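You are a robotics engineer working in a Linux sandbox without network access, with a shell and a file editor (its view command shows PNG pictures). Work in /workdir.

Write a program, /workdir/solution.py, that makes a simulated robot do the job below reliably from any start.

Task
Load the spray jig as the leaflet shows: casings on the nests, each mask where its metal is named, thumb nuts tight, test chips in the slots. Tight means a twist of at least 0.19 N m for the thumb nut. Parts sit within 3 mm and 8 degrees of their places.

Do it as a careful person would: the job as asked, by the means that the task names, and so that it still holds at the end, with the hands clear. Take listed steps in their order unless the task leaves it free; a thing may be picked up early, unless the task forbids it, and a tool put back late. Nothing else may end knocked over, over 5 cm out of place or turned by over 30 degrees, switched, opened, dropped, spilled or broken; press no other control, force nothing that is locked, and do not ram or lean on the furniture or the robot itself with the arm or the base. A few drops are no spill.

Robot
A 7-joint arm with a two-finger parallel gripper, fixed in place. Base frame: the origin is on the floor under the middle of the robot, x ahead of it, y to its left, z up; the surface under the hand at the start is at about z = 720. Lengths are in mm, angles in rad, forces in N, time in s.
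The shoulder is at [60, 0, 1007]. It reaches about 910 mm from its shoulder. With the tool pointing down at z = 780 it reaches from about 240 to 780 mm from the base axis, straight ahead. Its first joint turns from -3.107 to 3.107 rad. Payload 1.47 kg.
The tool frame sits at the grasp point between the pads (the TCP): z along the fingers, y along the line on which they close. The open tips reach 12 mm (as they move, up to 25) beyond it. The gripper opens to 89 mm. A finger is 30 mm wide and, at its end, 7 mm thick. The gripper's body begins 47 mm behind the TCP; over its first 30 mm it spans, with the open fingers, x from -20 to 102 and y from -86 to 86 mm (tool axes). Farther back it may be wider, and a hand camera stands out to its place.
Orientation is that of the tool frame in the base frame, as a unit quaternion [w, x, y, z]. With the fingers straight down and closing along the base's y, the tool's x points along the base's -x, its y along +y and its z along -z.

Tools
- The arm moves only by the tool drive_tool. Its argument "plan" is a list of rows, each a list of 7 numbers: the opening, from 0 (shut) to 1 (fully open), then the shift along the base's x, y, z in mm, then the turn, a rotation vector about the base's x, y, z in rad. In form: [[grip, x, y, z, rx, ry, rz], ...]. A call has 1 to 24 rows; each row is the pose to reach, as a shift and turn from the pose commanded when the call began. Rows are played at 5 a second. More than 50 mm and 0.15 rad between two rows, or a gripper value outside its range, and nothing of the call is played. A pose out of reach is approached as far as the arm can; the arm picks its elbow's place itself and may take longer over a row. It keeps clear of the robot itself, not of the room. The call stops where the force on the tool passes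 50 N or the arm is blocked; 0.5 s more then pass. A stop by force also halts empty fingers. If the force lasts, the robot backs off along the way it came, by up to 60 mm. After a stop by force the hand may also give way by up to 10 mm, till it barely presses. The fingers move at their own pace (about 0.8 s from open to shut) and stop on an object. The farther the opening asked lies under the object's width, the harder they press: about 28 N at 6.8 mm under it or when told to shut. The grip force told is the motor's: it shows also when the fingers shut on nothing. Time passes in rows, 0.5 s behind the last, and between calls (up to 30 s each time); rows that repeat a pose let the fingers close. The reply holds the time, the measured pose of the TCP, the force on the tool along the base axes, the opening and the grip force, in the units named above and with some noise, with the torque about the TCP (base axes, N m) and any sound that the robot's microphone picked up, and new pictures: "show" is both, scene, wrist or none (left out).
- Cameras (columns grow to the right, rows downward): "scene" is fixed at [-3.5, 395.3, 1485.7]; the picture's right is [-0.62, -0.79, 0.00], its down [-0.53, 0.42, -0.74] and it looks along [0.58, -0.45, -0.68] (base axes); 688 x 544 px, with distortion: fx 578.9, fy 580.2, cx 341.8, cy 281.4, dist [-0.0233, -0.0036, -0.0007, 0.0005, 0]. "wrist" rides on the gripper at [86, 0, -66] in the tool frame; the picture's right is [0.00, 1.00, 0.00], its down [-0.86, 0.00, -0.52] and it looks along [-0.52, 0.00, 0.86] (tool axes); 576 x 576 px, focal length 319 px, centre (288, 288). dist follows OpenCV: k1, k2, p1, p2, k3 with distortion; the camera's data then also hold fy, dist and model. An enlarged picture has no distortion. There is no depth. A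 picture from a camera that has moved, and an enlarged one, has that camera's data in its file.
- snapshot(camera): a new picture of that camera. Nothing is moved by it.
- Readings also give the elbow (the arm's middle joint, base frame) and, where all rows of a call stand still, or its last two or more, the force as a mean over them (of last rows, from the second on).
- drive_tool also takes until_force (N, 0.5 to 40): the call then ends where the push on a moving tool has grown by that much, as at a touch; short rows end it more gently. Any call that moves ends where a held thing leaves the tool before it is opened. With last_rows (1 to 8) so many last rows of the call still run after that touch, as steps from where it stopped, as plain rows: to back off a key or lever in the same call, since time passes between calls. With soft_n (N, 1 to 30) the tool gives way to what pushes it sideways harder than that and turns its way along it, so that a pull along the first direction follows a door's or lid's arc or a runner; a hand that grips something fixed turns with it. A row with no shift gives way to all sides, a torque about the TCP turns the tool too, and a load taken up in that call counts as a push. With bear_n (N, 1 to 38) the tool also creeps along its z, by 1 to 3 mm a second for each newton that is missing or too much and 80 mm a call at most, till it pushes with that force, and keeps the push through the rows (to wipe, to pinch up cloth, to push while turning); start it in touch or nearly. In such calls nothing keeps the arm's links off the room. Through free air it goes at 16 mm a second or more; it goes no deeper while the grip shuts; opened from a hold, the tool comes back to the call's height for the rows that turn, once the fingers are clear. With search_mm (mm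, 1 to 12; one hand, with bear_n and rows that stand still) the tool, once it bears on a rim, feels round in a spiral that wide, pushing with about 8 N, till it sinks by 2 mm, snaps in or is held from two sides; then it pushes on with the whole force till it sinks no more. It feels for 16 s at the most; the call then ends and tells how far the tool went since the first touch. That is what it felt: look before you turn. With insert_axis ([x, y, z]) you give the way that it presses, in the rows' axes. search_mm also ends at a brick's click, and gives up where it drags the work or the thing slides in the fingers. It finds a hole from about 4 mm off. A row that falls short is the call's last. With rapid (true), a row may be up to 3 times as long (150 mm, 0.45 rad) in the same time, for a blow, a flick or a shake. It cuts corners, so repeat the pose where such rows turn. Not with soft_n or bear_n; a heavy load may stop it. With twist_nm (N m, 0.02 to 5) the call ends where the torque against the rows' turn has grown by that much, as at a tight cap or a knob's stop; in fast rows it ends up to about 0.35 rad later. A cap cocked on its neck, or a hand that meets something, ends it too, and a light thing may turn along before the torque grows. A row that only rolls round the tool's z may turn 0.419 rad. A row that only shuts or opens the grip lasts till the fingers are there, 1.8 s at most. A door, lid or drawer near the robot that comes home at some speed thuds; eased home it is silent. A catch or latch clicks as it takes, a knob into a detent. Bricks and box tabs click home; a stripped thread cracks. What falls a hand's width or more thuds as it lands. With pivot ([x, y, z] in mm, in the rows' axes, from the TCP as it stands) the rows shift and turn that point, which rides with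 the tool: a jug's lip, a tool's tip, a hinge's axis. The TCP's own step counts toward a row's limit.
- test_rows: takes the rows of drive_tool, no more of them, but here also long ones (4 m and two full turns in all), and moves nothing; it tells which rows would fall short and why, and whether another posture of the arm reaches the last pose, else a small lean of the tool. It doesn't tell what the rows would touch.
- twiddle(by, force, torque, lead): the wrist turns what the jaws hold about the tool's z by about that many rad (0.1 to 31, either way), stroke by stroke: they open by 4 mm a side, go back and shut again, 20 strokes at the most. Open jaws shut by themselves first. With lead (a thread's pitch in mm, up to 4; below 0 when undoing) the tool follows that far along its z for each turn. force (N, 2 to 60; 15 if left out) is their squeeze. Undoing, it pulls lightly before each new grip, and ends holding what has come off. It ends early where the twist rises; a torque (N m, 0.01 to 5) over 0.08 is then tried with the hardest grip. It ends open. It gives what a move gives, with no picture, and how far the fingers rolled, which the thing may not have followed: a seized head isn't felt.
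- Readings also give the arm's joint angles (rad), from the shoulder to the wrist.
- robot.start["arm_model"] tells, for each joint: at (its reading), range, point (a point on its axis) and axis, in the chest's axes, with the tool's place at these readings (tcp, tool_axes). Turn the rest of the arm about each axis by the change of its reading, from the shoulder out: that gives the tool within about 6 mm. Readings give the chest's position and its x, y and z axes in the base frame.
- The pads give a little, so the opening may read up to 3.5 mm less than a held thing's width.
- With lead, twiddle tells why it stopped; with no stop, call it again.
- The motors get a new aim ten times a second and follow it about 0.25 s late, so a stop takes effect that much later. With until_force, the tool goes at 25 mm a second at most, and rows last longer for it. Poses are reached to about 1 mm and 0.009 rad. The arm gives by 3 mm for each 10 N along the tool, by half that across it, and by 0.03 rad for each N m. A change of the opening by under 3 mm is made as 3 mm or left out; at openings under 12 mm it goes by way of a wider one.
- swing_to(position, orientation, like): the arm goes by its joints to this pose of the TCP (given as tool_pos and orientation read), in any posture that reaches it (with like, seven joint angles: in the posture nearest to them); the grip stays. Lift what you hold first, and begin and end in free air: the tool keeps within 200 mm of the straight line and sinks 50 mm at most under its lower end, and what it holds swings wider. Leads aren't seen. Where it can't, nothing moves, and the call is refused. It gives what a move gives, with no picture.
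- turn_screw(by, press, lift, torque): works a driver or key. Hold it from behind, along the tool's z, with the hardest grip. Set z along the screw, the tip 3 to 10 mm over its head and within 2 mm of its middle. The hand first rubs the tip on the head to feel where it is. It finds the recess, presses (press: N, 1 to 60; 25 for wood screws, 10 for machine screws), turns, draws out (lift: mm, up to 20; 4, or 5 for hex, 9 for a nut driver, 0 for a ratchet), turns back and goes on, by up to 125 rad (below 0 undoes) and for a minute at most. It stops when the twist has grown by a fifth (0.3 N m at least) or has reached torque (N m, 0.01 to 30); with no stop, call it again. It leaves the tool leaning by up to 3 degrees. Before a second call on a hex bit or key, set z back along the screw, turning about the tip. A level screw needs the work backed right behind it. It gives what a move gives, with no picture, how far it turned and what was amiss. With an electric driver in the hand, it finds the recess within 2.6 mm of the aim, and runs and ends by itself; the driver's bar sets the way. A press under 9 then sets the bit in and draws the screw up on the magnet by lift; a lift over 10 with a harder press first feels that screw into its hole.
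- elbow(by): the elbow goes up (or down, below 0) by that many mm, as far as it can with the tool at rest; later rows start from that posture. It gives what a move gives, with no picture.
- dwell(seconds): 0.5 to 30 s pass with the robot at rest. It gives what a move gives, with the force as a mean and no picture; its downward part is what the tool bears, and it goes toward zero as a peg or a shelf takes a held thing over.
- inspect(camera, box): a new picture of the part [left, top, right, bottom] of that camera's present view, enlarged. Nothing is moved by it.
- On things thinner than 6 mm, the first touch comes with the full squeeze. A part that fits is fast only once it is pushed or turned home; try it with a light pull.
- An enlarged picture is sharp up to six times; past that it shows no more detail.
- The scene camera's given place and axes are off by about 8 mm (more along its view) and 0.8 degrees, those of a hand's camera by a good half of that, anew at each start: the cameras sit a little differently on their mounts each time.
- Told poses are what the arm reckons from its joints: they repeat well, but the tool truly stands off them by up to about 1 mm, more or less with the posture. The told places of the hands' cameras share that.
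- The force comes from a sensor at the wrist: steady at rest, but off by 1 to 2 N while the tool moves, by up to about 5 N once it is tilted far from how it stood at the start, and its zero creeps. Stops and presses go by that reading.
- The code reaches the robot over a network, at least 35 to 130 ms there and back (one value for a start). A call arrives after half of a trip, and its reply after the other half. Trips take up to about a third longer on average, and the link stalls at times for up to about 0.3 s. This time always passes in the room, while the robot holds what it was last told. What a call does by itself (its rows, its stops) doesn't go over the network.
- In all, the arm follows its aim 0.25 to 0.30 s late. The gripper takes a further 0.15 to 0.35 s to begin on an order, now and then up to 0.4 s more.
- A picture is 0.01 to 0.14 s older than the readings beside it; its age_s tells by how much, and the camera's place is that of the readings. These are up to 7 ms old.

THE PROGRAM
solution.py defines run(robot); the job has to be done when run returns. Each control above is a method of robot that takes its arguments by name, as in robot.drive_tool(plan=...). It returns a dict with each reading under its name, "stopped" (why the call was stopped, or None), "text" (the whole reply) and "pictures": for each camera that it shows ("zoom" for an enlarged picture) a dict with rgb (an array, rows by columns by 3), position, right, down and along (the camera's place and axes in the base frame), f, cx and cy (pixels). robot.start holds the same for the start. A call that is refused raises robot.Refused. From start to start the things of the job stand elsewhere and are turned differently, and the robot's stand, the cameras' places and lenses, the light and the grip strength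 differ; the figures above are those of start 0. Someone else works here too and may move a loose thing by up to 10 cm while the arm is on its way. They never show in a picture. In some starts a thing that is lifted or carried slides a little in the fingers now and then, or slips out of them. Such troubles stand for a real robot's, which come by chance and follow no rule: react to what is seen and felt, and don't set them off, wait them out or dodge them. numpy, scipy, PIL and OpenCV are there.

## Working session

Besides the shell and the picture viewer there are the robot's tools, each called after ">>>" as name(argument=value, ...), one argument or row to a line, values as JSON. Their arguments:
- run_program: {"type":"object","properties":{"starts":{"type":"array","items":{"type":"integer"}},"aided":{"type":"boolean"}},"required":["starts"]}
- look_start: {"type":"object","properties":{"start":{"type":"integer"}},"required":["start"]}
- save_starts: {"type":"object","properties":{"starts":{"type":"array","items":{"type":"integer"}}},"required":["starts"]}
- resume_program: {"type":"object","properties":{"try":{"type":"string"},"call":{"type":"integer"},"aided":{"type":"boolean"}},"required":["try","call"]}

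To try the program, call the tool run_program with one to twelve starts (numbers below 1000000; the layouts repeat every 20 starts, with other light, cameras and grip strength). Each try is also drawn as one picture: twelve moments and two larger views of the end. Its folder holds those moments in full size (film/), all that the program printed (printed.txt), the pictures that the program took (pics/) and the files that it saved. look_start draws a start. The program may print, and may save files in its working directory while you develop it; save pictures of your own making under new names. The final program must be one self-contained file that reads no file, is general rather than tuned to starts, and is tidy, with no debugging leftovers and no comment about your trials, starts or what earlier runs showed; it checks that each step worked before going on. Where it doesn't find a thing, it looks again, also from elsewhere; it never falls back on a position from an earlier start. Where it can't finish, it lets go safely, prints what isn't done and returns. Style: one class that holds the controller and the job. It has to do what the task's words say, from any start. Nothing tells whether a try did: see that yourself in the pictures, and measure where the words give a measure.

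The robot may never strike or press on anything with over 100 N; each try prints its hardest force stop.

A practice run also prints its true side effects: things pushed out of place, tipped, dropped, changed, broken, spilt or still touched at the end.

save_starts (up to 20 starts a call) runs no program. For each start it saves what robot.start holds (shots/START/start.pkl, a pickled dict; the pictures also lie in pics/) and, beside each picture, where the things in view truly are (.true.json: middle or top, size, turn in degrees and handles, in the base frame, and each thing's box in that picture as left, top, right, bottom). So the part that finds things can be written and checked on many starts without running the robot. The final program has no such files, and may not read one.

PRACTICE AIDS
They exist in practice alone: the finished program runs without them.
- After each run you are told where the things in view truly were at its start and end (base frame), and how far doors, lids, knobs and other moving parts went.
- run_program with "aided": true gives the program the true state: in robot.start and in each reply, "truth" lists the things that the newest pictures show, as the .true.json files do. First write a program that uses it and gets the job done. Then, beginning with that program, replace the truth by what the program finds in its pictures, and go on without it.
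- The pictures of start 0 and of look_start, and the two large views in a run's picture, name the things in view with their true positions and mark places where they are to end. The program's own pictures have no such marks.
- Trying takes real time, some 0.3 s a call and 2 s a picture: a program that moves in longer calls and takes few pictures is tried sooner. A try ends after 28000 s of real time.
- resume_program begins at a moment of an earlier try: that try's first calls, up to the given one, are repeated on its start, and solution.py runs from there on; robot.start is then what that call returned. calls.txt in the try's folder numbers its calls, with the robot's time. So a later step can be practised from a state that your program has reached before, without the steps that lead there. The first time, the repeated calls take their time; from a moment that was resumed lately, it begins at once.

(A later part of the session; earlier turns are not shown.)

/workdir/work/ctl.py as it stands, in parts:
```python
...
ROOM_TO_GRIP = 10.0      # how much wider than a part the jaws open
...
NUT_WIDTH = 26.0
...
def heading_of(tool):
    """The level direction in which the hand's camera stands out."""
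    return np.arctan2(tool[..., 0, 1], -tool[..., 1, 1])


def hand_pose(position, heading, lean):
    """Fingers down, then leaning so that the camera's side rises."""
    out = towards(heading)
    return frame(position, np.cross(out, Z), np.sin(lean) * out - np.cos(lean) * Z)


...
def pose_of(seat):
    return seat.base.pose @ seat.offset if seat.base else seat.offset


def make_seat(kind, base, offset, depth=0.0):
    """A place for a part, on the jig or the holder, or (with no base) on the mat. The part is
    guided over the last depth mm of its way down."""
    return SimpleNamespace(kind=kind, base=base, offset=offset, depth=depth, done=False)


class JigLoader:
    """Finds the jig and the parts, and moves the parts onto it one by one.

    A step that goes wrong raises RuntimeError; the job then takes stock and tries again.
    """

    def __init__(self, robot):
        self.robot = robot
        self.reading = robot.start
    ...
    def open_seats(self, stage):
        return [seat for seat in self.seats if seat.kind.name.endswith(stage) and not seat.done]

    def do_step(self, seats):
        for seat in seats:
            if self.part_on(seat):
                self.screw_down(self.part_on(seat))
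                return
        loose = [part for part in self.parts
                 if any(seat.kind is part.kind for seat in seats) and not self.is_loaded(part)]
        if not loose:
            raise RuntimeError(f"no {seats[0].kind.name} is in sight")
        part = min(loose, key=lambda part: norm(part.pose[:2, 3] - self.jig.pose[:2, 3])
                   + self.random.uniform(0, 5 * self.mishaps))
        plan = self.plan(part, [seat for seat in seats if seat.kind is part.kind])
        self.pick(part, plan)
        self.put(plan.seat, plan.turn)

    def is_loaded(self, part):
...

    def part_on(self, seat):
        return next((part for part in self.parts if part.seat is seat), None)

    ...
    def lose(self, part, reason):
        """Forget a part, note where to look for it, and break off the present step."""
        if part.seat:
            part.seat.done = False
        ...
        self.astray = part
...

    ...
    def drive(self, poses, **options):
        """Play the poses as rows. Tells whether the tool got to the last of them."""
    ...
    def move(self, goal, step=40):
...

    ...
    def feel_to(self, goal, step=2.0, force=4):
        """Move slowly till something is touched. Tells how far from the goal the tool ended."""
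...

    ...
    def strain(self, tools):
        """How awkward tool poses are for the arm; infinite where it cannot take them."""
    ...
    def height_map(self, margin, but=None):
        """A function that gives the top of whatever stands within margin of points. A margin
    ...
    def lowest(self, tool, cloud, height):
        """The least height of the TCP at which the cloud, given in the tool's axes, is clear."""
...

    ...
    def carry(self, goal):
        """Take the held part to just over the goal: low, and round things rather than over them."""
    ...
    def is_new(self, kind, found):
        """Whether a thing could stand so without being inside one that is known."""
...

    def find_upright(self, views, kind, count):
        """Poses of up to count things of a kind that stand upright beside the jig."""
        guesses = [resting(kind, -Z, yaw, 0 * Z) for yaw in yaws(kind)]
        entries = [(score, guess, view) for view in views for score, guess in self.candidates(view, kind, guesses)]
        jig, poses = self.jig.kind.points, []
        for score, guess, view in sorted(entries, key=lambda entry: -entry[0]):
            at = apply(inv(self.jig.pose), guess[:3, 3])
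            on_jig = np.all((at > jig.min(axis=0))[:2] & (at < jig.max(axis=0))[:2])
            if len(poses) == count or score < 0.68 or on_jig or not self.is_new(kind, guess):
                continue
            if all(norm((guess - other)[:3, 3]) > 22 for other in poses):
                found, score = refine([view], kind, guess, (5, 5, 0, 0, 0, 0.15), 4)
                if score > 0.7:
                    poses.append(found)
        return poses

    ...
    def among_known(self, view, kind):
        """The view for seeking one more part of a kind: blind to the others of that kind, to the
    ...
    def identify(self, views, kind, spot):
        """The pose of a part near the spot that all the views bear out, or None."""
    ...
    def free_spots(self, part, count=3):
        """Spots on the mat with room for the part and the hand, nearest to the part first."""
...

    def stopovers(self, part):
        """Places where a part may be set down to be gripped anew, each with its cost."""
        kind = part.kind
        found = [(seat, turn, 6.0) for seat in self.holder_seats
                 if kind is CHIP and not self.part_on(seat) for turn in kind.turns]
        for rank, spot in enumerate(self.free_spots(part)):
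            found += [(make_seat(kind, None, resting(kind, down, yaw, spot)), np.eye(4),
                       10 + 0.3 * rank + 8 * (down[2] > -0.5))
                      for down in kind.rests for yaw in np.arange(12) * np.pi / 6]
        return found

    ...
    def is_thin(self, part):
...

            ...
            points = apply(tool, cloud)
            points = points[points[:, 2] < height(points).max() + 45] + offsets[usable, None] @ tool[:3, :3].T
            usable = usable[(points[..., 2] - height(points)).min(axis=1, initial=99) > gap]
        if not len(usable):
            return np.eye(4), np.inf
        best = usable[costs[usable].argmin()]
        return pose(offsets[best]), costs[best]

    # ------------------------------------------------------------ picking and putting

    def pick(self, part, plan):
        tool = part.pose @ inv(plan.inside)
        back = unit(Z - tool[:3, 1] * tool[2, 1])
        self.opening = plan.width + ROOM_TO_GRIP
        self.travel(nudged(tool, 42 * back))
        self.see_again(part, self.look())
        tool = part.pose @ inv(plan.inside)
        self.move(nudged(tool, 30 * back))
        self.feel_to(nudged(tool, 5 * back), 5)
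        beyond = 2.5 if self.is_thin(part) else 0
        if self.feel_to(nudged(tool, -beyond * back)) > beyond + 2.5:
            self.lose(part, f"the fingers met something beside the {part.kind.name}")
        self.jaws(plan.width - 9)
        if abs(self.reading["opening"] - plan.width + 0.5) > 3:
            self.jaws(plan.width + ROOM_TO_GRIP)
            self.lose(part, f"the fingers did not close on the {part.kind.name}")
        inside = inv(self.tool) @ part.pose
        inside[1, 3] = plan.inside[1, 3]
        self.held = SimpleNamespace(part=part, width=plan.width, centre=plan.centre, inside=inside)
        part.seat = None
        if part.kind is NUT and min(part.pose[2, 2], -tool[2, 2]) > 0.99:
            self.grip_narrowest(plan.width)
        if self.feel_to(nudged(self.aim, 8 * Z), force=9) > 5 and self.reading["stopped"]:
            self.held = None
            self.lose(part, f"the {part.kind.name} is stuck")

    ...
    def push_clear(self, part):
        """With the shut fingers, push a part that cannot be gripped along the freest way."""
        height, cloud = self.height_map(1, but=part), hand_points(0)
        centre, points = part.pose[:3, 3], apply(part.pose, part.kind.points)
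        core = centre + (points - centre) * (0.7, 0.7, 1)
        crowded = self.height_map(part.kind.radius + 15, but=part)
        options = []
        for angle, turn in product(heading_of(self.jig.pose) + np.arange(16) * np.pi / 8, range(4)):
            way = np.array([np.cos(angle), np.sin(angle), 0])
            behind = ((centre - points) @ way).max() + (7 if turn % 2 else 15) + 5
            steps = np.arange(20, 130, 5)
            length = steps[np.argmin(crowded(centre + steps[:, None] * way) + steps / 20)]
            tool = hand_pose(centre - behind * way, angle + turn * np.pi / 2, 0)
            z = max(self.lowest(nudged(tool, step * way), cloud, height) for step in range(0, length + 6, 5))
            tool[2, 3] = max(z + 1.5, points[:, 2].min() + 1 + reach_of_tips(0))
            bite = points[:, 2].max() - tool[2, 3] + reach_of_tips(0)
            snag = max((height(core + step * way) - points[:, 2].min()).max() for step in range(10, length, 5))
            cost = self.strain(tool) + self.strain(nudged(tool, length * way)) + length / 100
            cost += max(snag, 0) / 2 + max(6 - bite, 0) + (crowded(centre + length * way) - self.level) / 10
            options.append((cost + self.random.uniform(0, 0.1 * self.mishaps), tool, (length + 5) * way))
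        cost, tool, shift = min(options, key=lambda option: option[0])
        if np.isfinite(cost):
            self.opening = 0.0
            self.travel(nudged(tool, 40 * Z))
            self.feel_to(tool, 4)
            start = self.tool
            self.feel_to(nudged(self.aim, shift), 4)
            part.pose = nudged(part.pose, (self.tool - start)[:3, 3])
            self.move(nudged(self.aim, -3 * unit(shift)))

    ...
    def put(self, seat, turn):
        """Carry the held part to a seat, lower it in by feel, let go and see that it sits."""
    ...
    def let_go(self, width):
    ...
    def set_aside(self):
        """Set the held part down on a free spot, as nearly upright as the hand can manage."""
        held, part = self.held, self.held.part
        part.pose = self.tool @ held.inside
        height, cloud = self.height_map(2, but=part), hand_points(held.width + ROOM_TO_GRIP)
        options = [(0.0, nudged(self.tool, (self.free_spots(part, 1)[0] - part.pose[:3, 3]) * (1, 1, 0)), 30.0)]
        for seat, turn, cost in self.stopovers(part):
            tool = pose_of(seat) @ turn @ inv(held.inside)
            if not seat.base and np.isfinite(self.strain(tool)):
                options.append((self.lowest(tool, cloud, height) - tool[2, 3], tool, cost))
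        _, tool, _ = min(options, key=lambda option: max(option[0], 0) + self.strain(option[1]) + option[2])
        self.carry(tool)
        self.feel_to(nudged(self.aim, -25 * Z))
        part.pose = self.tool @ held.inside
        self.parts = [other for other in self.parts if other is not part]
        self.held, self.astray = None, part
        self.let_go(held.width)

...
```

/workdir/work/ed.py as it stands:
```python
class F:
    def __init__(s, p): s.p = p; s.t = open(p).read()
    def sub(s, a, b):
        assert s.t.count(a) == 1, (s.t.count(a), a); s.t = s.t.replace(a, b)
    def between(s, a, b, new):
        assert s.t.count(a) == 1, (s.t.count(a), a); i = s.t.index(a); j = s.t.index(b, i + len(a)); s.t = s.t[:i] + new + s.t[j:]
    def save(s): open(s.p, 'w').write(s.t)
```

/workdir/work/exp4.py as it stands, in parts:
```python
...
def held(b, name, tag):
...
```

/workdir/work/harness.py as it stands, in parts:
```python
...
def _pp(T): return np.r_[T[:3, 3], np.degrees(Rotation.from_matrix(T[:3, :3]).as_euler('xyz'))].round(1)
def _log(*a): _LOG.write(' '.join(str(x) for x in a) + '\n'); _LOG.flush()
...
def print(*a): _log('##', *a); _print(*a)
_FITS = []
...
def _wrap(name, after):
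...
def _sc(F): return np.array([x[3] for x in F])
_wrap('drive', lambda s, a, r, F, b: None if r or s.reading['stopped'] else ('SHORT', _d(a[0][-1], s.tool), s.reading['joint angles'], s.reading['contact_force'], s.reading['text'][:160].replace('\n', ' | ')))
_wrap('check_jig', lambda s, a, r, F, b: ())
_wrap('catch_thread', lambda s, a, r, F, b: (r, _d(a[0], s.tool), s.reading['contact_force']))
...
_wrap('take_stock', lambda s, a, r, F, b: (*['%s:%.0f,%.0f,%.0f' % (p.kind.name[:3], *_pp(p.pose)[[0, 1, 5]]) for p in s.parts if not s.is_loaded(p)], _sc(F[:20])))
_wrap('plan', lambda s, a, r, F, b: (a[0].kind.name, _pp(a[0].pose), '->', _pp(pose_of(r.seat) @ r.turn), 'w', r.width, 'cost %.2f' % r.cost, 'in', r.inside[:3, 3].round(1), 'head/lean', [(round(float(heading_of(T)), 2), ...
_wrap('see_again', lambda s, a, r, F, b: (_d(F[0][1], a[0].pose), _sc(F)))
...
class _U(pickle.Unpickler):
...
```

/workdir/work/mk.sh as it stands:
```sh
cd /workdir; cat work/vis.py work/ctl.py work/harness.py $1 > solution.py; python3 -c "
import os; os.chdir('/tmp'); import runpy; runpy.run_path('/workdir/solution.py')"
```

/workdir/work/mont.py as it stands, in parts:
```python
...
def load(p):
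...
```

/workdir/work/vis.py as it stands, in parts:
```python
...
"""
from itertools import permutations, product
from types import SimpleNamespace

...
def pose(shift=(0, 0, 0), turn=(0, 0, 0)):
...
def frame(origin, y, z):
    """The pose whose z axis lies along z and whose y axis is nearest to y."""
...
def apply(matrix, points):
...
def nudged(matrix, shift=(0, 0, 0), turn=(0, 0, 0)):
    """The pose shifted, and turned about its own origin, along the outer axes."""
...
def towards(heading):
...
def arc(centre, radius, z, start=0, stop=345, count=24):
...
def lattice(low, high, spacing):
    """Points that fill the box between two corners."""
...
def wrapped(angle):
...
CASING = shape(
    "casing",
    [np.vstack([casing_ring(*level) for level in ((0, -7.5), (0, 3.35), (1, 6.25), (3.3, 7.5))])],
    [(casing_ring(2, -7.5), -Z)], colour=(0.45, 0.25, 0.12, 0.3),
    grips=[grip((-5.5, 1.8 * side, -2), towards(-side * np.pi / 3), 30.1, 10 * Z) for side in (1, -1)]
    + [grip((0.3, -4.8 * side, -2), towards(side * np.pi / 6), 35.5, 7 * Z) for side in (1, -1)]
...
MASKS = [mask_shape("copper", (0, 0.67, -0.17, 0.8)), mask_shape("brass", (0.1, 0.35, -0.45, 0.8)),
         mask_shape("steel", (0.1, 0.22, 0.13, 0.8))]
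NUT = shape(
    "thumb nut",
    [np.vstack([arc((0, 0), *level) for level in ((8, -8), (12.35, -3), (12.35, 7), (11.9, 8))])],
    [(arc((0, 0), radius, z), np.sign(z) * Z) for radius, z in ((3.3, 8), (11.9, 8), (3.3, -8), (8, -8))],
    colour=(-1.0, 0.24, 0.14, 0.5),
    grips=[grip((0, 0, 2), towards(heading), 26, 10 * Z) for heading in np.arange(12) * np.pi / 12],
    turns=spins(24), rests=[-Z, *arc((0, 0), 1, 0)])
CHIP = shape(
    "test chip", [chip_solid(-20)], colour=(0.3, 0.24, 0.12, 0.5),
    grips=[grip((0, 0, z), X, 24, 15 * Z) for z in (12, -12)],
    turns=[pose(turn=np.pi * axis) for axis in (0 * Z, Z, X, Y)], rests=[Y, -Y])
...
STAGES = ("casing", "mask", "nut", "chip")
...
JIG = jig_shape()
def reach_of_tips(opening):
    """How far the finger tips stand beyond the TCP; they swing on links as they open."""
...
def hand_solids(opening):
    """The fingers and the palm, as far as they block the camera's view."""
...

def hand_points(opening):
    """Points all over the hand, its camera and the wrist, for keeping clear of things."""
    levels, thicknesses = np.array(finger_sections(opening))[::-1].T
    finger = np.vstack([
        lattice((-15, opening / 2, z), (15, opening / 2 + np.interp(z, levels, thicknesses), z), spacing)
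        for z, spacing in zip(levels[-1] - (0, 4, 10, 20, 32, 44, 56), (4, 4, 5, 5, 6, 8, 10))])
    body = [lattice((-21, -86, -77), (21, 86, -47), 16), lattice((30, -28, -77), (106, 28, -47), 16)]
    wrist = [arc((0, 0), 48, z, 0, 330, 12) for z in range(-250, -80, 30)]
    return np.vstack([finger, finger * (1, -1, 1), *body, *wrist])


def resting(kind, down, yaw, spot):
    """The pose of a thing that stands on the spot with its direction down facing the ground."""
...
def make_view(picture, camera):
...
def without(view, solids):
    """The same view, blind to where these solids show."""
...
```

```bash
cd /workdir && python3 - <<'E'
import sys; sys.path.insert(0,'work')
from ed import F
v=F('work/vis.py')
v.sub("rests=[-Z, *arc((0, 0), 1, 0)])","rests=[-Z, *arc((0, 0), 1, 0, 0, 315, 8)])")
v.sub("from itertools import permutations, product\n","from functools import lru_cache\nfrom itertools import permutations, product\n")
v.save()
c=F('work/ctl.py')
c.between('    def stopovers(self','    # ------------------------------------------------------------ picking and putting','''    def stopovers(self, part, upright):
        """Places where a part may be set down, upright or not, to be gripped anew."""
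        kind = part.kind
        goals = [make_goal(seat, turn) for seat in self.holder_seats
                 if upright and kind is CHIP and not self.part_on(seat) for turn in kind.turns]
        for rank, spot in enumerate(self.free_spots(part)):
            goals += [make_goal(make_seat(kind, None, resting(kind, down, yaw, spot)), np.eye(4), 0.3 * rank)
                      for down in kind.rests if (down[2] < 0) == upright for yaw in np.arange(12) * np.pi / 6]
        return goals

    def plan(self, part, seats):
        """The easiest grip on a part that also serves for putting it on a seat, or on the way to one."""
        final = [make_goal(seat, turn, -norm(pose_of(seat)[:2, 3]) / 500)
                 for seat in seats for turn in part.kind.turns]
        # A mask that has landed on the jig comes off first: it may have shifted casings.
        direct = not (part.kind.name.endswith("mask") and self.over_jig(part.pose))
        plan = direct and self.best_plan(part, part.pose, final)
        if not plan:
            upright = self.stopovers(part, True)
            plan = (self.best_plan(part, part.pose, upright, final)
                    or self.best_plan(part, part.pose, self.stopovers(part, False), final + upright))
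        if not plan:
            self.push_clear(part)
            self.lose(part, f"the {part.kind.name} had to be pushed clear to be gripped")
        return plan

    def best_plan(self, part, start, goals, onward=None):
        """The easiest way to take a part from the pose start to one of the goals, or None. With
        onward, there has to be a way from that goal to one of these."""
        holds = holds_on(part.kind, start)
        if not (holds and goals):
            return None
        picks = np.array([tool for _, tool in holds])
        puts = np.array([goal.pose @ inv(start) for goal in goals])[None] @ picks[:, None]
        extras = 0.05 * np.abs(wrapped(heading_of(puts) - heading_of(picks)[:, None]))
        extras += [goal.cost for goal in goals] + self.random.uniform(0, 0.02 * self.mishaps, extras.shape)
        extras += [[(norm(hold.centre[:2]) / 28) ** 2] for hold, _ in holds]
        screwed = np.array([goal.seat.kind is NUT and goal.seat.base is self.jig for goal in goals])
        extras[screwed & (puts[..., 2, 2] > -np.cos(0.045))] = np.inf
        costs = self.strain(picks)[:, None] + self.strain(puts) + extras
        height = self.height_map(2, but=part)
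        gap = 0.0 if part.kind is CHIP else 1.7

        @lru_cache(None)
        def bites_at(pick):
            return clear_bites(bites(*holds[pick], start), holds[pick][0].width, picks[pick], height, gap)

        @lru_cache(None)
        def leads_on(goal):
            return not onward or self.best_plan(part, goals[goal].pose, onward)

        best, least = None, np.inf
        for pick, goal in zip(*np.unravel_index(np.argsort(costs, axis=None), costs.shape)):
            if costs[pick, goal] >= least:
                break
            hold, ends = holds[pick][0], np.array([picks[pick], puts[pick, goal]])
            usable = [bite for bite in bites_at(pick) if not (screwed[goal] and bite.shift[0])]
            for bite in clear_bites(usable, hold.width, ends[1], height, gap)[:1]:
                cost = extras[pick, goal] + bite.cost + self.strain(ends @ pose(bite.shift)).sum()
                if cost < least and leads_on(goal):
                    least = cost
                    best = SimpleNamespace(width=hold.width, centre=hold.centre, goal=goals[goal],
                                           inside=inv(ends[0] @ pose(bite.shift)) @ start)
        return best

''')
c.sub('''class JigLoader:''','''def make_goal(seat, turn, cost=0.0):
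    return SimpleNamespace(seat=seat, turn=turn, pose=pose_of(seat) @ turn, cost=cost)


def holds_on(kind, placed):
    """Each grip on a part in this pose, with each pose of the tool that can take it."""
    holds = []
    for hold, side in product(kind.grips, (1, -1)):
        across = side * placed[:3, :3] @ hold.axis
        if abs(across[2]) < 0.7:
            plumb = frame(apply(placed, hold.centre), across, across * across[2] - Z)
            holds += [(hold, plumb @ pose(turn=lean * Y)) for lean in np.arange(-0.64, 1.3, 0.08)]
    return holds


def bites(hold, tool, placed):
    """Shifts of the tool, in its own axes, that put the pads on the part; the best come first."""
    tip = reach_of_tips(hold.width)
    shifts = lattice((-4, 0, -tip - 4), (4, 0, -tip + 12), 1) * (3, 1, 1)
    wall = apply(inv(tool) @ placed, hold.wall) - shifts[:, None]
    bitten = hold.length * ((np.abs(wall[..., 0]) < 15) & (wall[..., 2] < tip)).mean(axis=1)
    costs = 0.25 * np.maximum(10 - bitten, 0) + 0.03 * (hold.length - bitten) + 0.03 * np.abs(shifts[:, 0])
    costs += 0.004 * shifts[:, 2] + 0.1
    return [SimpleNamespace(shift=shifts[i], cost=costs[i]) for i in np.argsort(costs) if bitten[i] > 2.5]


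def clear_bites(options, width, tool, height, gap):
    """Those of the bites with which the hand, shut or opened, stays so far over the height map."""
    if not options:
        return []
    points = apply(tool, np.vstack([hand_points(width), hand_points(width + ROOM_TO_GRIP)]))
    shifts = np.array([bite.shift for bite in options]) @ tool[:3, :3].T
    points = points[points[:, 2] < height(points).max() + 45] + shifts[:, None]
    room = (points[..., 2] - height(points)).min(axis=1, initial=99)
    return [bite for bite, over in zip(options, room) if over > gap]


class JigLoader:''')
c.sub("        self.put(plan.seat, plan.turn)\n","        self.put(plan.goal.seat, plan.goal.turn)\n")
c.sub('''    def part_on(self''','''    def over_jig(self, placed):
        at = apply(inv(self.jig.pose), placed[:3, 3])
        return np.all((at > JIG.points.min(axis=0))[:2] & (at < JIG.points.max(axis=0))[:2])

    def part_on(self''')
c.between("        jig, poses = self.jig.kind.points, []\n","            if all(norm((guess - other)",'''        poses = []
        for score, guess, view in sorted(entries, key=lambda entry: -entry[0]):
            if len(poses) == count or score < 0.68 or self.over_jig(guess) or not self.is_new(kind, guess):
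                continue
''')
c.sub("        beyond = 2.5 if self.is_thin(part) else 0\n","        # A flat part is taken with the finger tips down on what it lies on.\n        beyond = 2.5 if np.ptp(apply(part.pose, part.kind.points)[:, 2]) < 7 else 0\n")
c.sub("            way = np.array([np.cos(angle), np.sin(angle), 0])\n","            way = towards(angle)\n")
c.sub("self.random.uniform(0, 0.1 * self.mishaps), tool","self.random.uniform(0, 0.5 * self.mishaps), tool")
c.sub("self.feel_to(nudged(self.aim, shift), 4)","self.feel_to(nudged(self.aim, shift), 4, force=8)")
c.between("        options = [(0.0, nudged(self.tool, (self.free_spots","        self.carry(tool)",'''        as_it_is = nudged(self.tool, (self.free_spots(part, 1)[0] - part.pose[:3, 3]) * (1, 1, 0))
        options = [(30.0, as_it_is)]
        for upright in (True, False):
            for goal in self.stopovers(part, upright):
                tool = goal.pose @ inv(held.inside)
                if not goal.seat.base and np.isfinite(self.strain(tool)):
                    fall = max(self.lowest(tool, cloud, height) - tool[2, 3], 0)
                    options.append((fall + self.strain(tool) + goal.cost + 8 * (not upright), tool))
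        _, tool = min(options, key=lambda option: option[0])
''')
c.save()
v=F('work/vis.py'); v.sub("def hand_points(opening):","@lru_cache(None)\ndef hand_points(opening):"); v.save()
h=F('work/harness.py')
h.sub("_pp(pose_of(r.seat) @ r.turn), 'w', r.width, 'cost %.2f' % r.cost,","_pp(r.goal.pose), 'w', r.width, r.centre,")
h.sub("pose_of(r.seat) @ r.turn @ inv(r.inside)","r.goal.pose @ inv(r.inside)")
h.sub("_wrap('check_jig', lambda s, a, r, F, b: ())","_wrap('check_jig', lambda s, a, r, F, b: (s.reading['joint angles'],))\n_wrap('square_up', lambda s, a, r, F, b: (s.reading['joint angles'], _pp(s.tool)))")
h.save()
E
cat > work/h_drop.py <<'E'
# forced drops; scenario by start position
_SCN = {271.5: 'casing', 431.0: 'mask', 436.1: 'nut', 460.1: 'chip', 454.8: 'casing', 499.0: 'mask', 396.1: 'nut', 361.6: 'chip', 462.2: 'casing', 424.0: 'mask', 425.8: 'nut', 445.9: 'chip',
        406.9: 'casing', 321.6: 'mask', 442.1: 'nut', 428.4: 'chip', 282.4: 'casing', 443.7: 'mask', 406.8: 'nut', 452.4: 'chip'}
_POS = {271.5: -268, 431.0: -169, 436.1: -296, 460.1: 53, 454.8: -86, 499.0: -190, 396.1: -252, 361.6: 150, 462.2: -25, 424.0: 324, 425.8: -196, 445.9: 124, 406.9: 346, 321.6: 274, 442.1: 175, 428.4: 182, 282.4: -289, 443.7: -132, 406.8: -346, 452.4: 97}
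SEED = 1
def HOOK(j):
    global MOST_MISHAPS
    MOST_MISHAPS = 22
    p = j.robot.start['tool_pos']; key = min(_SCN, key=lambda k: abs(k - p[0]) + abs(_POS[k] - p[1])); what = globals().get('WHAT') or _SCN[key]
    rng = np.random.default_rng(int(key * 10) + SEED); _log('SCENARIO', what)
    keep = {'casing': ('casing',), 'mask': ('casing', 'mask'), 'nut': ('mask', 'nut'), 'chip': ('mask', 'chip')}[what]
    left = [globals().get('DROPS') or {'casing': 6, 'mask': 4, 'nut': 4, 'chip': 4}[what]]; lay, put = j.lay_out_seats, j.put; last = [None]
    def lay2(view):
        lay(view)
        for s in j.seats: s.done = not s.kind.name.endswith(keep)
    def put2(seat, turn):
        part = j.held.part
        n_open = len(j.open_seats(what))
        if part.kind.name.endswith(what) and seat.base is j.jig and left[0] and (not part.inspected or left[0] >= n_open) and last[0] is not None or False: pass
        if part.kind.name.endswith(what) and seat.base is j.jig and left[0] and (last[0] != n_open or left[0] >= n_open):
            left[0] -= 1; last[0] = n_open
            spot = j.jig.pose[:3, 3] + (rng.uniform(-90, 70), rng.uniform(-150, 150), 0)
            wild = rng.random() < 0.5
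            tool = hand_pose(spot + 150 * Z, heading_of(j.aim) * 0.3 + rng.uniform(-0.5, 0.5), rng.uniform(-0.1, 1.0) if wild else rng.uniform(0, 0.2))
            if not np.isfinite(j.strain(tool)): tool = hand_pose(spot + 150 * Z, 0, 0.3)
            j.move(nudged(j.aim, (800 + 50 - j.aim[2, 3]) * Z), 12); j.move(nudged(tool, (860 - tool[2, 3]) * Z), 28)
            pts = part.kind.points; cloud = np.vstack([hand_points(j.held.width + 30), apply(j.held.inside, lattice(pts.min(0), pts.max(0), 9))])
            z = j.lowest(j.aim, cloud, j.height_map(45, but=part)) + 10
            j.move(nudged(j.aim, (z - j.aim[2, 3]) * Z), 12)
            way = towards(rng.uniform(0, 6.28)); inside = j.held.inside; w = j.held.width; j.held = None
            part.pose = nudged(j.tool @ inside, 15 * way); j.opening = min(w + 30, 89)
            j.drive([nudged(j.aim, way * s) for s in (5, 15, 30, 40, 40)])
            _log('FORCED', part.kind.name, _pp(part.pose)); j.lose(part, 'forced drop')
        put(seat, turn)
    def screw(part):
        j.let_go(NUT_WIDTH); part.seat.done = True
    j.lay_out_seats, j.put, j.screw_down = lay2, put2, screw
E
sed -i '/last\[0\] is not None or False/d' work/h_drop.py; sh work/mk.sh work/h_drop.py; cat work/off.py | head -30; nproc
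```

```text
import sys; sys.path.insert(0,'/workdir/work')
from vis import *
import pickle,time,glob
from mont import mont
np.set_printoptions(precision=2,suppress=True,linewidth=170)
def L(d,n): return pickle.load(open(f'{d}/{n}.pkl','rb'))
def tool(p):
    w,x,y,z=p['orientation']; return pose(p['tool_pos'],Rotation.from_quat([x,y,z,w]).as_rotvec())
M0=frame((86.5,0,-67),np.array([-0.856,0,-0.517]),np.array([-0.517,0,0.856]))
def V(d,n,M=M0):
    p=L(d,n); T=tool(p); v=make_view(p,T@M); v=without(v,[apply(T,s) for s in hand_solids(p['opening'])]); v.tool=T; v.p=p; return v
def draw(v,items,crop=None,s=1,size=None):
    im=(255*(v.rgb/255.)**0.7).astype(np.uint8); im[v.clear==0]=im[v.clear==0]*0.8+(40,0,0)
    im=cv2.resize(im,None,fx=s,fy=s,interpolation=cv2.INTER_CUBIC)
    for kind,T in items:
        o=observe(v,kind,inv(v.camera)@T,0.6); uv=project(v,apply(T,o.points))
        for (u,w),g,wt in zip(uv,o.gap,o.weight):
            u,w=int(round((u+.5)*s-.5)),int(round((w+.5)*s-.5))
            if 0<=u<im.shape[1] and 0<=w<im.shape[0]: im[w:w+1+(s>1),u:u+1+(s>1)]=(0,255,255) if wt>.5 and abs(g)<0.6+.7*o.pixel else (255,0,0)
    if crop is not None:
        u,w=(project(v,items[0][1][:3,3])*s).astype(int); c=crop*s; im=np.pad(im,((c,c),(c,c),(0,0))); u=np.clip(u,0,im.shape[1]-2*c); w=np.clip(w,0,im.shape[0]-2*c); im=im[w:w+2*c,u:u+2*c]
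    return im
def out(ims,cols,size=None): cv2.imwrite('/workdir/work/v.png',mont(ims,cols,size)[:,:,::-1])
def pp(T): return np.r_[T[:3,3],np.degrees(Rotation.from_matrix(T[:3,:3]).as_euler('xyz'))]

try: CAL=pickle.load(open('/workdir/work/cal.pkl','rb'))
except Exception: pass
def things(p):
    t=p['truth']; return t['things'] if isinstance(t,dict) else t
2
```

```bash
cd /workdir && cat > work/lib.py <<'E'
import os, sys, pickle, glob, time, importlib.util, numpy as np, cv2
os.system('cd /workdir; cat work/vis.py work/ctl.py work/harness.py > /tmp/sol_dev.py')
os.chdir('/tmp'); sys.path.insert(0, '/tmp'); import sol_dev as S; os.chdir('/workdir')
from sol_dev import *
import builtins; print = builtins.print
S._R = SimpleNamespace(n=0)
def state(run, n):
    j = JigLoader.__new__(JigLoader); vars(j).update(S._U(open(f'runs/{run}/state{n}.pkl', 'rb')).load()); j.reading = {'clock': 0}
    return j
def metas(run):
    d = 'runs/' + run; meta, fits = pickle.load(open(f'{d}/meta.pkl', 'rb'))
    fs = sorted(glob.glob(d + '/pics/*.png'), key=lambda f: int(os.path.basename(f).split('_')[0]))[2:]
    for m, f in zip(meta, fs[-len(meta):]): m['file'] = f
    return {m['n']: m for m in meta}
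def getview(m):
    rgb = cv2.imread(m['file'])[:, :, ::-1]
    v = make_view(dict(rgb=rgb, f=m['f'], cx=m['centre'][0] + .5, cy=m['centre'][1] + .5), m['camera']); v.tool = m['tool']
    return without(v, [apply(m['tool'], s) for s in hand_solids(m['opening'] - 2)])
pp = S._pp; K = S._KINDS
E
cat > work/t6.py <<'E'
from lib import *
for run,n,ns,kind,spot in (('021_start13',532,(545,547,549),CHIP,(636,109,738)),('021_start14',215,(220,222,224),CASING,(546,18,738)),('021_start14',371,(376,378,380),MASKS[2],(669,-144,738)),('021_start13',532,(610,612,614),CHIP,(733,-197,738))):
    j=state(run,n); M=metas(run)
    if j.held: j.parts=[p for p in j.parts if p is not j.held.part]
    t=time.time(); views=[j.among_known(getview(M[k]),kind) for k in ns]; S._FITS.clear()
    r=j.identify(views,kind,np.array(spot,float)); print(kind.name, None if r is None else pp(r), np.sort(S._sc(S._FITS[1::2]))[::-1], round(time.time()-t,1))
j=state('021_start14',382); part=[p for p in j.parts if p.kind is MASKS[2]][0]; t=time.time()
p=j.plan(part,[s for s in j.seats if s.kind is part.kind]); print(pp(part.pose),pp(p.goal.pose),p.centre,pp(part.pose@inv(p.inside)),time.time()-t)
for n in (25,313,358):
    j=state('021_start14',n); t=time.time(); seats=j.open_seats(next(s for s in STAGES if j.open_seats(s)))
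    for part in j.parts:
        if not part.seat and any(s.kind is part.kind for s in seats):
            p=j.plan(part,[s for s in seats if s.kind is part.kind]); print(part.kind.name,pp(part.pose),pp(p.goal.pose),p.centre,p.inside[:3,3],round(time.time()-t,1))
E
ls runs/021_start14/state* | tr '\n' ' ' | sed 's/runs.021_start14.state//g'; cd work && python3 t6.py
```

```text
114.pkl 135.pkl 158.pkl 171.pkl 192.pkl 203.pkl 215.pkl 226.pkl 231.pkl 242.pkl 247.pkl 25.pkl 266.pkl 288.pkl 313.pkl 334.pkl 358.pkl 371.pkl 382.pkl 387.pkl 398.pkl 403.pkl 414.pkl 419.pkl 430.pkl 435.pkl 446.pkl 451.pkl 462.pkl 467.pkl 478.pkl 48.pkl 483.pkl 494.pkl 499.pkl 510.pkl 515.pkl 526.pkl 531.pkl 542.pkl 547.pkl 558.pkl 563.pkl 574.pkl 579.pkl 590.pkl 595.pkl 60.pkl 606.pkl 611.pkl 622.pkl 627.pkl 638.pkl 643.pkl 654.pkl 71.pkl 83.pkl 94.pkl test chip [635.9 107.5 748.3  -0.1  -0.6  -1.8] [0.87 0.86 0.86 0.86 0.6  0.6  0.6  0.53 0.42 0.4  0.37 0.35 0.33 0.32 0.25 0.24] 3.4
casing [ 549.8   93.1  735.5   -0.8   -0.6 -179.4] [0.99 0.99 0.99 0.99 0.99 0.99 0.91 0.91 0.91 0.91 0.63 0.63 0.62 0.62 0.62 0.62] 4.0
steel mask [ 671.5 -150.6  760.4   24.3   -5.1  176.8] [0.99 0.99 0.99 0.99 0.99 0.99 0.99 0.99 0.99 0.99 0.99 0.53 0.53 0.52 0.52 0.52] 4.5
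test chip None [0.63 0.57 0.57 0.57 0.56 0.5  0.48 0.48 0.47 0.46 0.42 0.42 0.35 0.35 0.29 0.16] 3.4
[ 671.5 -150.6  760.3   24.1   -5.1  176.8] [ 661.4  145.   738.7    0.     0.  -150. ] [-20.   0.   2.] [ 693.  -144.   775.8  155.9    4.2   -2.7] 0.6028833389282227
casing [654.9 219.8 735.2   0.    0.  171.6] [602.6 -20.  749.7   0.    0.  179.7] [-5.5  1.8 -2. ] [-3.86 -4.31 19.63] 0.3
casing [726.  219.4 735.2   0.    0.   -9.8] [658.6 -20.2 749.7   0.    0.   -0.3] [-5.5  1.8 -2. ] [-1.99  4.31 19.94] 0.5
casing [726.3 289.5 735.2   0.    0.    7.6] [658.6 -20.2 749.7   0.    0.   -0.3] [-5.5  1.8 -2. ] [-1.87  4.31 21.27] 0.6
casing [585.4 220.5 735.2   0.    0.  175.3] [602.6 -20.  749.7   0.    0.  179.7] [-5.5  1.8 -2. ] [-3.86 -4.31 19.63] 0.9
casing [656.4 289.9 735.2   0.    0.    2.7] [ 658.2 -105.2  749.7    0.     0.    -0.3] [-5.5  1.8 -2. ] [ 3.86  4.31 19.63] 1.2
casing [ 585.2  290.3  735.2    0.     0.  -175.2] [602.6 -20.  749.7   0.    0.  179.7] [-5.5  1.8 -2. ] [-3.86 -4.31 19.63] 1.5
copper mask [ 665.3 -317.7  738.7    0.     0.     0.7] [ 630.1 -189.7  748.6    0.     0.    -0.3] [0. 0. 2.] [ 0.   -0.   15.93] 0.0
brass mask [ 664.9 -402.6  738.7    0.     0.     1.7] [631.  -19.7 748.6   0.    0.   -0.3] [0. 0. 2.] [-0.32  0.   18.91] 0.0
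steel mask [ 664.2 -487.7  738.7    0.     0.    -2.2] [ 630.6 -104.7  748.6    0.     0.    -0.3] [0. 0. 2.] [-3.92  0.   21.71] 0.1
steel mask [ 664.2 -487.7  738.7    0.     0.    -2.2] [ 630.1 -104.9  748.8    0.     0.    -0.4] [0. 0. 2.] [-3.92  0.   21.71] 0.0
```

>>> run_program(
  starts=[100,101,102,103,104,105,106,107,108,109,110,111],
)

```text
start 100: the program ran to its end; ended at 643 s after 414 calls; force stops 0; side effects: none; picture: runs/025_start100/film.png
truly, at the start (base frame, mm): white casing middle [725.0, 290.0, 735.0], turned -82.0 degrees; white casing middle [725.0, 220.0, 735.0], turned -100.0 degrees; white casing middle [655.0, 290.0, 735.0], turned -87.0 degrees; white casing middle [655.0, 220.0, 735.0], turned 82.0 degrees; white casing middle [585.0, 290.0, 735.0], turned 95.0 degrees; white casing middle [585.0, 220.0, 735.0], turned 86.0 degrees; brass spray mask middle [665.0, -402.0, 739.0], turned -88.0 degrees; steel spray mask middle [665.0, -487.0, 739.0], turned -92.0 degrees; copper spray mask middle [665.0, -317.0, 739.0], turned -89.0 degrees; test chip middle [510.0, 280.0, 751.0], turned -90.0 degrees; test chip middle [510.0, 230.0, 751.0], turned -90.0 degrees; thumb nut middle [540.0, -315.0, 736.0], turned -90.0 degrees; thumb nut middle [540.0, -377.0, 736.0], turned -90.0 degrees; thumb nut middle [540.0, -439.0, 736.0], turned -90.0 degrees; spray jig board middle [625.0, -95.0, 733.0], turned -90.0 degrees; spray jig middle [625.0, -105.0, 747.0], turned -90.0 degrees
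truly, at the end (base frame, mm): brass spray mask middle [630.0, -20.0, 749.0], turned -90.0 degrees; steel spray mask middle [630.0, -105.0, 749.0], turned -90.0 degrees; copper spray mask middle [630.0, -190.0, 749.0], turned -90.0 degrees; test chip middle [630.0, 31.0, 760.0], turned 0.0 degrees; test chip middle [630.0, -242.0, 760.0], turned -179.0 degrees; thumb nut middle [540.0, -315.0, 736.0], turned -90.0 degrees; thumb nut middle [540.0, -377.0, 736.0], turned -90.0 degrees; thumb nut middle [540.0, -439.0, 736.0], turned -90.0 degrees; spray jig middle [625.0, -105.0, 747.0], turned -90.0 degrees; spray jig board middle [625.0, -95.0, 733.0], turned -90.0 degrees; leaflet middle [906.0, -69.0, 853.0], turned -89.0 degrees
Trying again: forced drop
Trying again: the fingers did not close on the test chip
Trying again: forced drop
Trying again: forced drop
Trying again: the test chip does not sit right
Trying again: forced drop
Trying again: the arm fell short of a pose
Trying again: the arm fell short of a pose
Trying again: the arm fell short of a pose
Trying again: the arm fell short of a pose
Trying again: the arm fell short of a pose
Trying again: the arm fell short of a pose
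Trying again: the arm fell short of a pose
Trying again: the arm fell short of a pose
Trying again: the arm fell short of a pose
Trying again: the arm fell short of a pose
Trying again: the arm fell short of a pose
Trying again: the arm fell short of a pose
Trying again: the test chip does not sit right
The jig is loaded.

start 101: the program ran to its end; ended at 2650 s after 2057 calls; force stops 0; side effects: none; picture: runs/025_start101/film.png
truly, at the start (base frame, mm): white casing middle [725.0, 290.0, 735.0], turned -82.0 degrees; white casing middle [725.0, 220.0, 735.0], turned -100.0 degrees; white casing middle [655.0, 290.0, 735.0], turned -87.0 degrees; white casing middle [655.0, 220.0, 735.0], turned 82.0 degrees; white casing middle [585.0, 290.0, 735.0], turned 95.0 degrees; white casing middle [585.0, 220.0, 735.0], turned 86.0 degrees; brass spray mask middle [665.0, -402.0, 739.0], turned -88.0 degrees; steel spray mask middle [665.0, -487.0, 739.0], turned -92.0 degrees; copper spray mask middle [665.0, -317.0, 739.0], turned -89.0 degrees; test chip middle [510.0, 280.0, 751.0], turned -90.0 degrees; test chip middle [510.0, 230.0, 751.0], turned -90.0 degrees; thumb nut middle [540.0, -315.0, 736.0], turned -90.0 degrees; thumb nut middle [540.0, -377.0, 736.0], turned -90.0 degrees; thumb nut middle [540.0, -439.0, 736.0], turned -90.0 degrees; spray jig middle [625.0, -105.0, 747.0], turned -90.0 degrees; spray jig board middle [625.0, -95.0, 733.0], turned -90.0 degrees
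truly, at the end (base frame, mm): white casing middle [725.0, 290.0, 735.0], turned -82.0 degrees; white casing middle [725.0, 220.0, 735.0], turned -100.0 degrees; white casing middle [655.0, 290.0, 735.0], turned -87.0 degrees; white casing middle [604.0, -105.0, 750.0], turned 91.0 degrees; white casing middle [585.0, 290.0, 735.0], turned 95.0 degrees; white casing middle [514.0, -163.0, 735.0], turned -149.0 degrees; brass spray mask middle [665.0, -402.0, 739.0], turned -88.0 degrees; steel spray mask middle [665.0, -487.0, 739.0], turned -92.0 degrees; copper spray mask middle [665.0, -317.0, 739.0], turned -89.0 degrees; test chip middle [510.0, 280.0, 751.0], turned -90.0 degrees; test chip middle [510.0, 230.0, 751.0], turned -90.0 degrees; thumb nut middle [540.0, -315.0, 736.0], turned -90.0 degrees; thumb nut middle [540.0, -377.0, 736.0], turned -90.0 degrees; thumb nut middle [540.0, -439.0, 736.0], turned -90.0 degrees; spray jig middle [626.0, -105.0, 747.0], turned -90.0 degrees; spray jig board middle [626.0, -95.0, 733.0], turned -90.0 degrees
Trying again: forced drop
Trying again: forced drop
Trying again: the casing does not go into its place
Trying again: the casing does not go into its place
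Trying again: the casing does not go into its place
Trying again: the casing does not go into its place
Trying again: the casing has shifted in the fingers
Trying again: the casing does not go into its place
Trying again: the casing does not go into its place
Trying again: the casing does not go into its place
Trying again: the casing does not go into its place
Trying again: the casing does not go into its place
Trying again: the casing does not go into its place
Trying again: the casing does not go into its place
Trying again: the casing does not go into its place
Trying again: the casing had to be pushed clear to be gripped
Trying again: the casing has shifted in the fingers
Trying again: the casing does not go into its place
Trying again: the casing had to be pushed clear to be gripped
Trying again: the casing does not go into its place
Trying again: the casing does not go into its place
Trying again: the casing does not go into its place
Trying again: the casing does not go into its place
Giving up: the casing does not go into its place
Not done: casing, casing, casing, casing, casing

start 102: the program ran to its end; ended at 1378 s after 615 calls; force stops 0; side effects: none; picture: runs/025_start102/film.png
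truly, at the start (base frame, mm): white casing middle [725.0, 290.0, 735.0], turned -82.0 degrees; white casing middle [725.0, 220.0, 735.0], turned -100.0 degrees; white casing middle [655.0, 290.0, 735.0], turned -87.0 degrees; white casing middle [655.0, 220.0, 735.0], turned 82.0 degrees; white casing middle [585.0, 290.0, 735.0], turned 95.0 degrees; white casing middle [585.0, 220.0, 735.0], turned 86.0 degrees; brass spray mask middle [665.0, -402.0, 739.0], turned -88.0 degrees; steel spray mask middle [665.0, -487.0, 739.0], turned -92.0 degrees; copper spray mask middle [665.0, -317.0, 739.0], turned -89.0 degrees; test chip middle [510.0, 280.0, 751.0], turned -90.0 degrees; test chip middle [510.0, 230.0, 751.0], turned -90.0 degrees; thumb nut middle [540.0, -315.0, 736.0], turned -90.0 degrees; thumb nut middle [540.0, -377.0, 736.0], turned -90.0 degrees; thumb nut middle [540.0, -439.0, 736.0], turned -90.0 degrees; spray jig board middle [625.0, -95.0, 733.0], turned -90.0 degrees; spray jig middle [625.0, -105.0, 747.0], turned -90.0 degrees
truly, at the end (base frame, mm): white casing middle [725.0, 290.0, 735.0], turned -82.0 degrees; white casing middle [725.0, 220.0, 735.0], turned -100.0 degrees; white casing middle [655.0, 290.0, 735.0], turned -87.0 degrees; white casing middle [655.0, 220.0, 735.0], turned 82.0 degrees; white casing middle [585.0, 290.0, 735.0], turned 95.0 degrees; white casing middle [585.0, 220.0, 735.0], turned 86.0 degrees; brass spray mask middle [630.0, -20.0, 749.0], turned -90.0 degrees; steel spray mask middle [630.0, -105.0, 749.0], turned -90.0 degrees; copper spray mask middle [630.0, -190.0, 749.0], turned -90.0 degrees; test chip middle [592.0, -91.0, 761.0], turned -113.0 degrees; test chip middle [608.0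, 20.0, 750.0], turned 5.0 degrees; thumb nut middle [540.0, -315.0, 736.0], turned -90.0 degrees; thumb nut middle [540.0, -377.0, 736.0], turned -90.0 degrees; thumb nut middle [540.0, -439.0, 736.0], turned -90.0 degrees; spray jig middle [625.0, -105.0, 747.0], turned -90.0 degrees; spray jig board middle [625.0, -95.0, 733.0], turned -90.0 degrees
Trying again: forced drop
Trying again: forced drop
Trying again: the test chip had to be pushed clear to be gripped
Trying again: the test chip had to be pushed clear to be gripped
Trying again: the test chip had to be pushed clear to be gripped
Trying again: forced drop
Trying again: the test chip had to be pushed clear to be gripped
Trying again: the test chip had to be pushed clear to be gripped
Trying again: the test chip had to be pushed clear to be gripped
Trying again: the test chip had to be pushed clear to be gripped
Trying again: the test chip had to be pushed clear to be gripped
Trying again: the test chip had to be pushed clear to be gripped
Trying again: the test chip had to be pushed clear to be gripped
Trying again: the test chip had to be pushed clear to be gripped
Trying again: the test chip had to be pushed clear to be gripped
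Trying again: the test chip had to be pushed clear to be gripped
Trying again: the test chip had to be pushed clear to be gripped
Trying again: the test chip had to be pushed clear to be gripped
Trying again: the test chip had to be pushed clear to be gripped
Trying again: the test chip had to be pushed clear to be gripped
Trying again: the test chip had to be pushed clear to be gripped
Trying again: the test chip had to be pushed clear to be gripped
Trying again: the test chip had to be pushed clear to be gripped
Giving up: the test chip had to be pushed clear to be gripped
Not done: test chip, test chip

start 103: the program ran to its end; ended at 5571 s after 1911 calls; force stops 0; side effects: none; picture: runs/025_start103/film.png
truly, at the start (base frame, mm): white casing middle [725.0, 290.0, 735.0], turned -82.0 degrees; white casing middle [725.0, 220.0, 735.0], turned -100.0 degrees; white casing middle [655.0, 290.0, 735.0], turned -87.0 degrees; white casing middle [655.0, 220.0, 735.0], turned 82.0 degrees; white casing middle [585.0, 290.0, 735.0], turned 95.0 degrees; white casing middle [585.0, 220.0, 735.0], turned 86.0 degrees; brass spray mask middle [665.0, -402.0, 739.0], turned -88.0 degrees; steel spray mask middle [665.0, -487.0, 739.0], turned -92.0 degrees; copper spray mask middle [665.0, -317.0, 739.0], turned -89.0 degrees; test chip middle [510.0, 280.0, 751.0], turned -90.0 degrees; test chip middle [510.0, 230.0, 751.0], turned -90.0 degrees; thumb nut middle [540.0, -315.0, 736.0], turned -90.0 degrees; thumb nut middle [540.0, -377.0, 736.0], turned -90.0 degrees; thumb nut middle [540.0, -439.0, 736.0], turned -90.0 degrees
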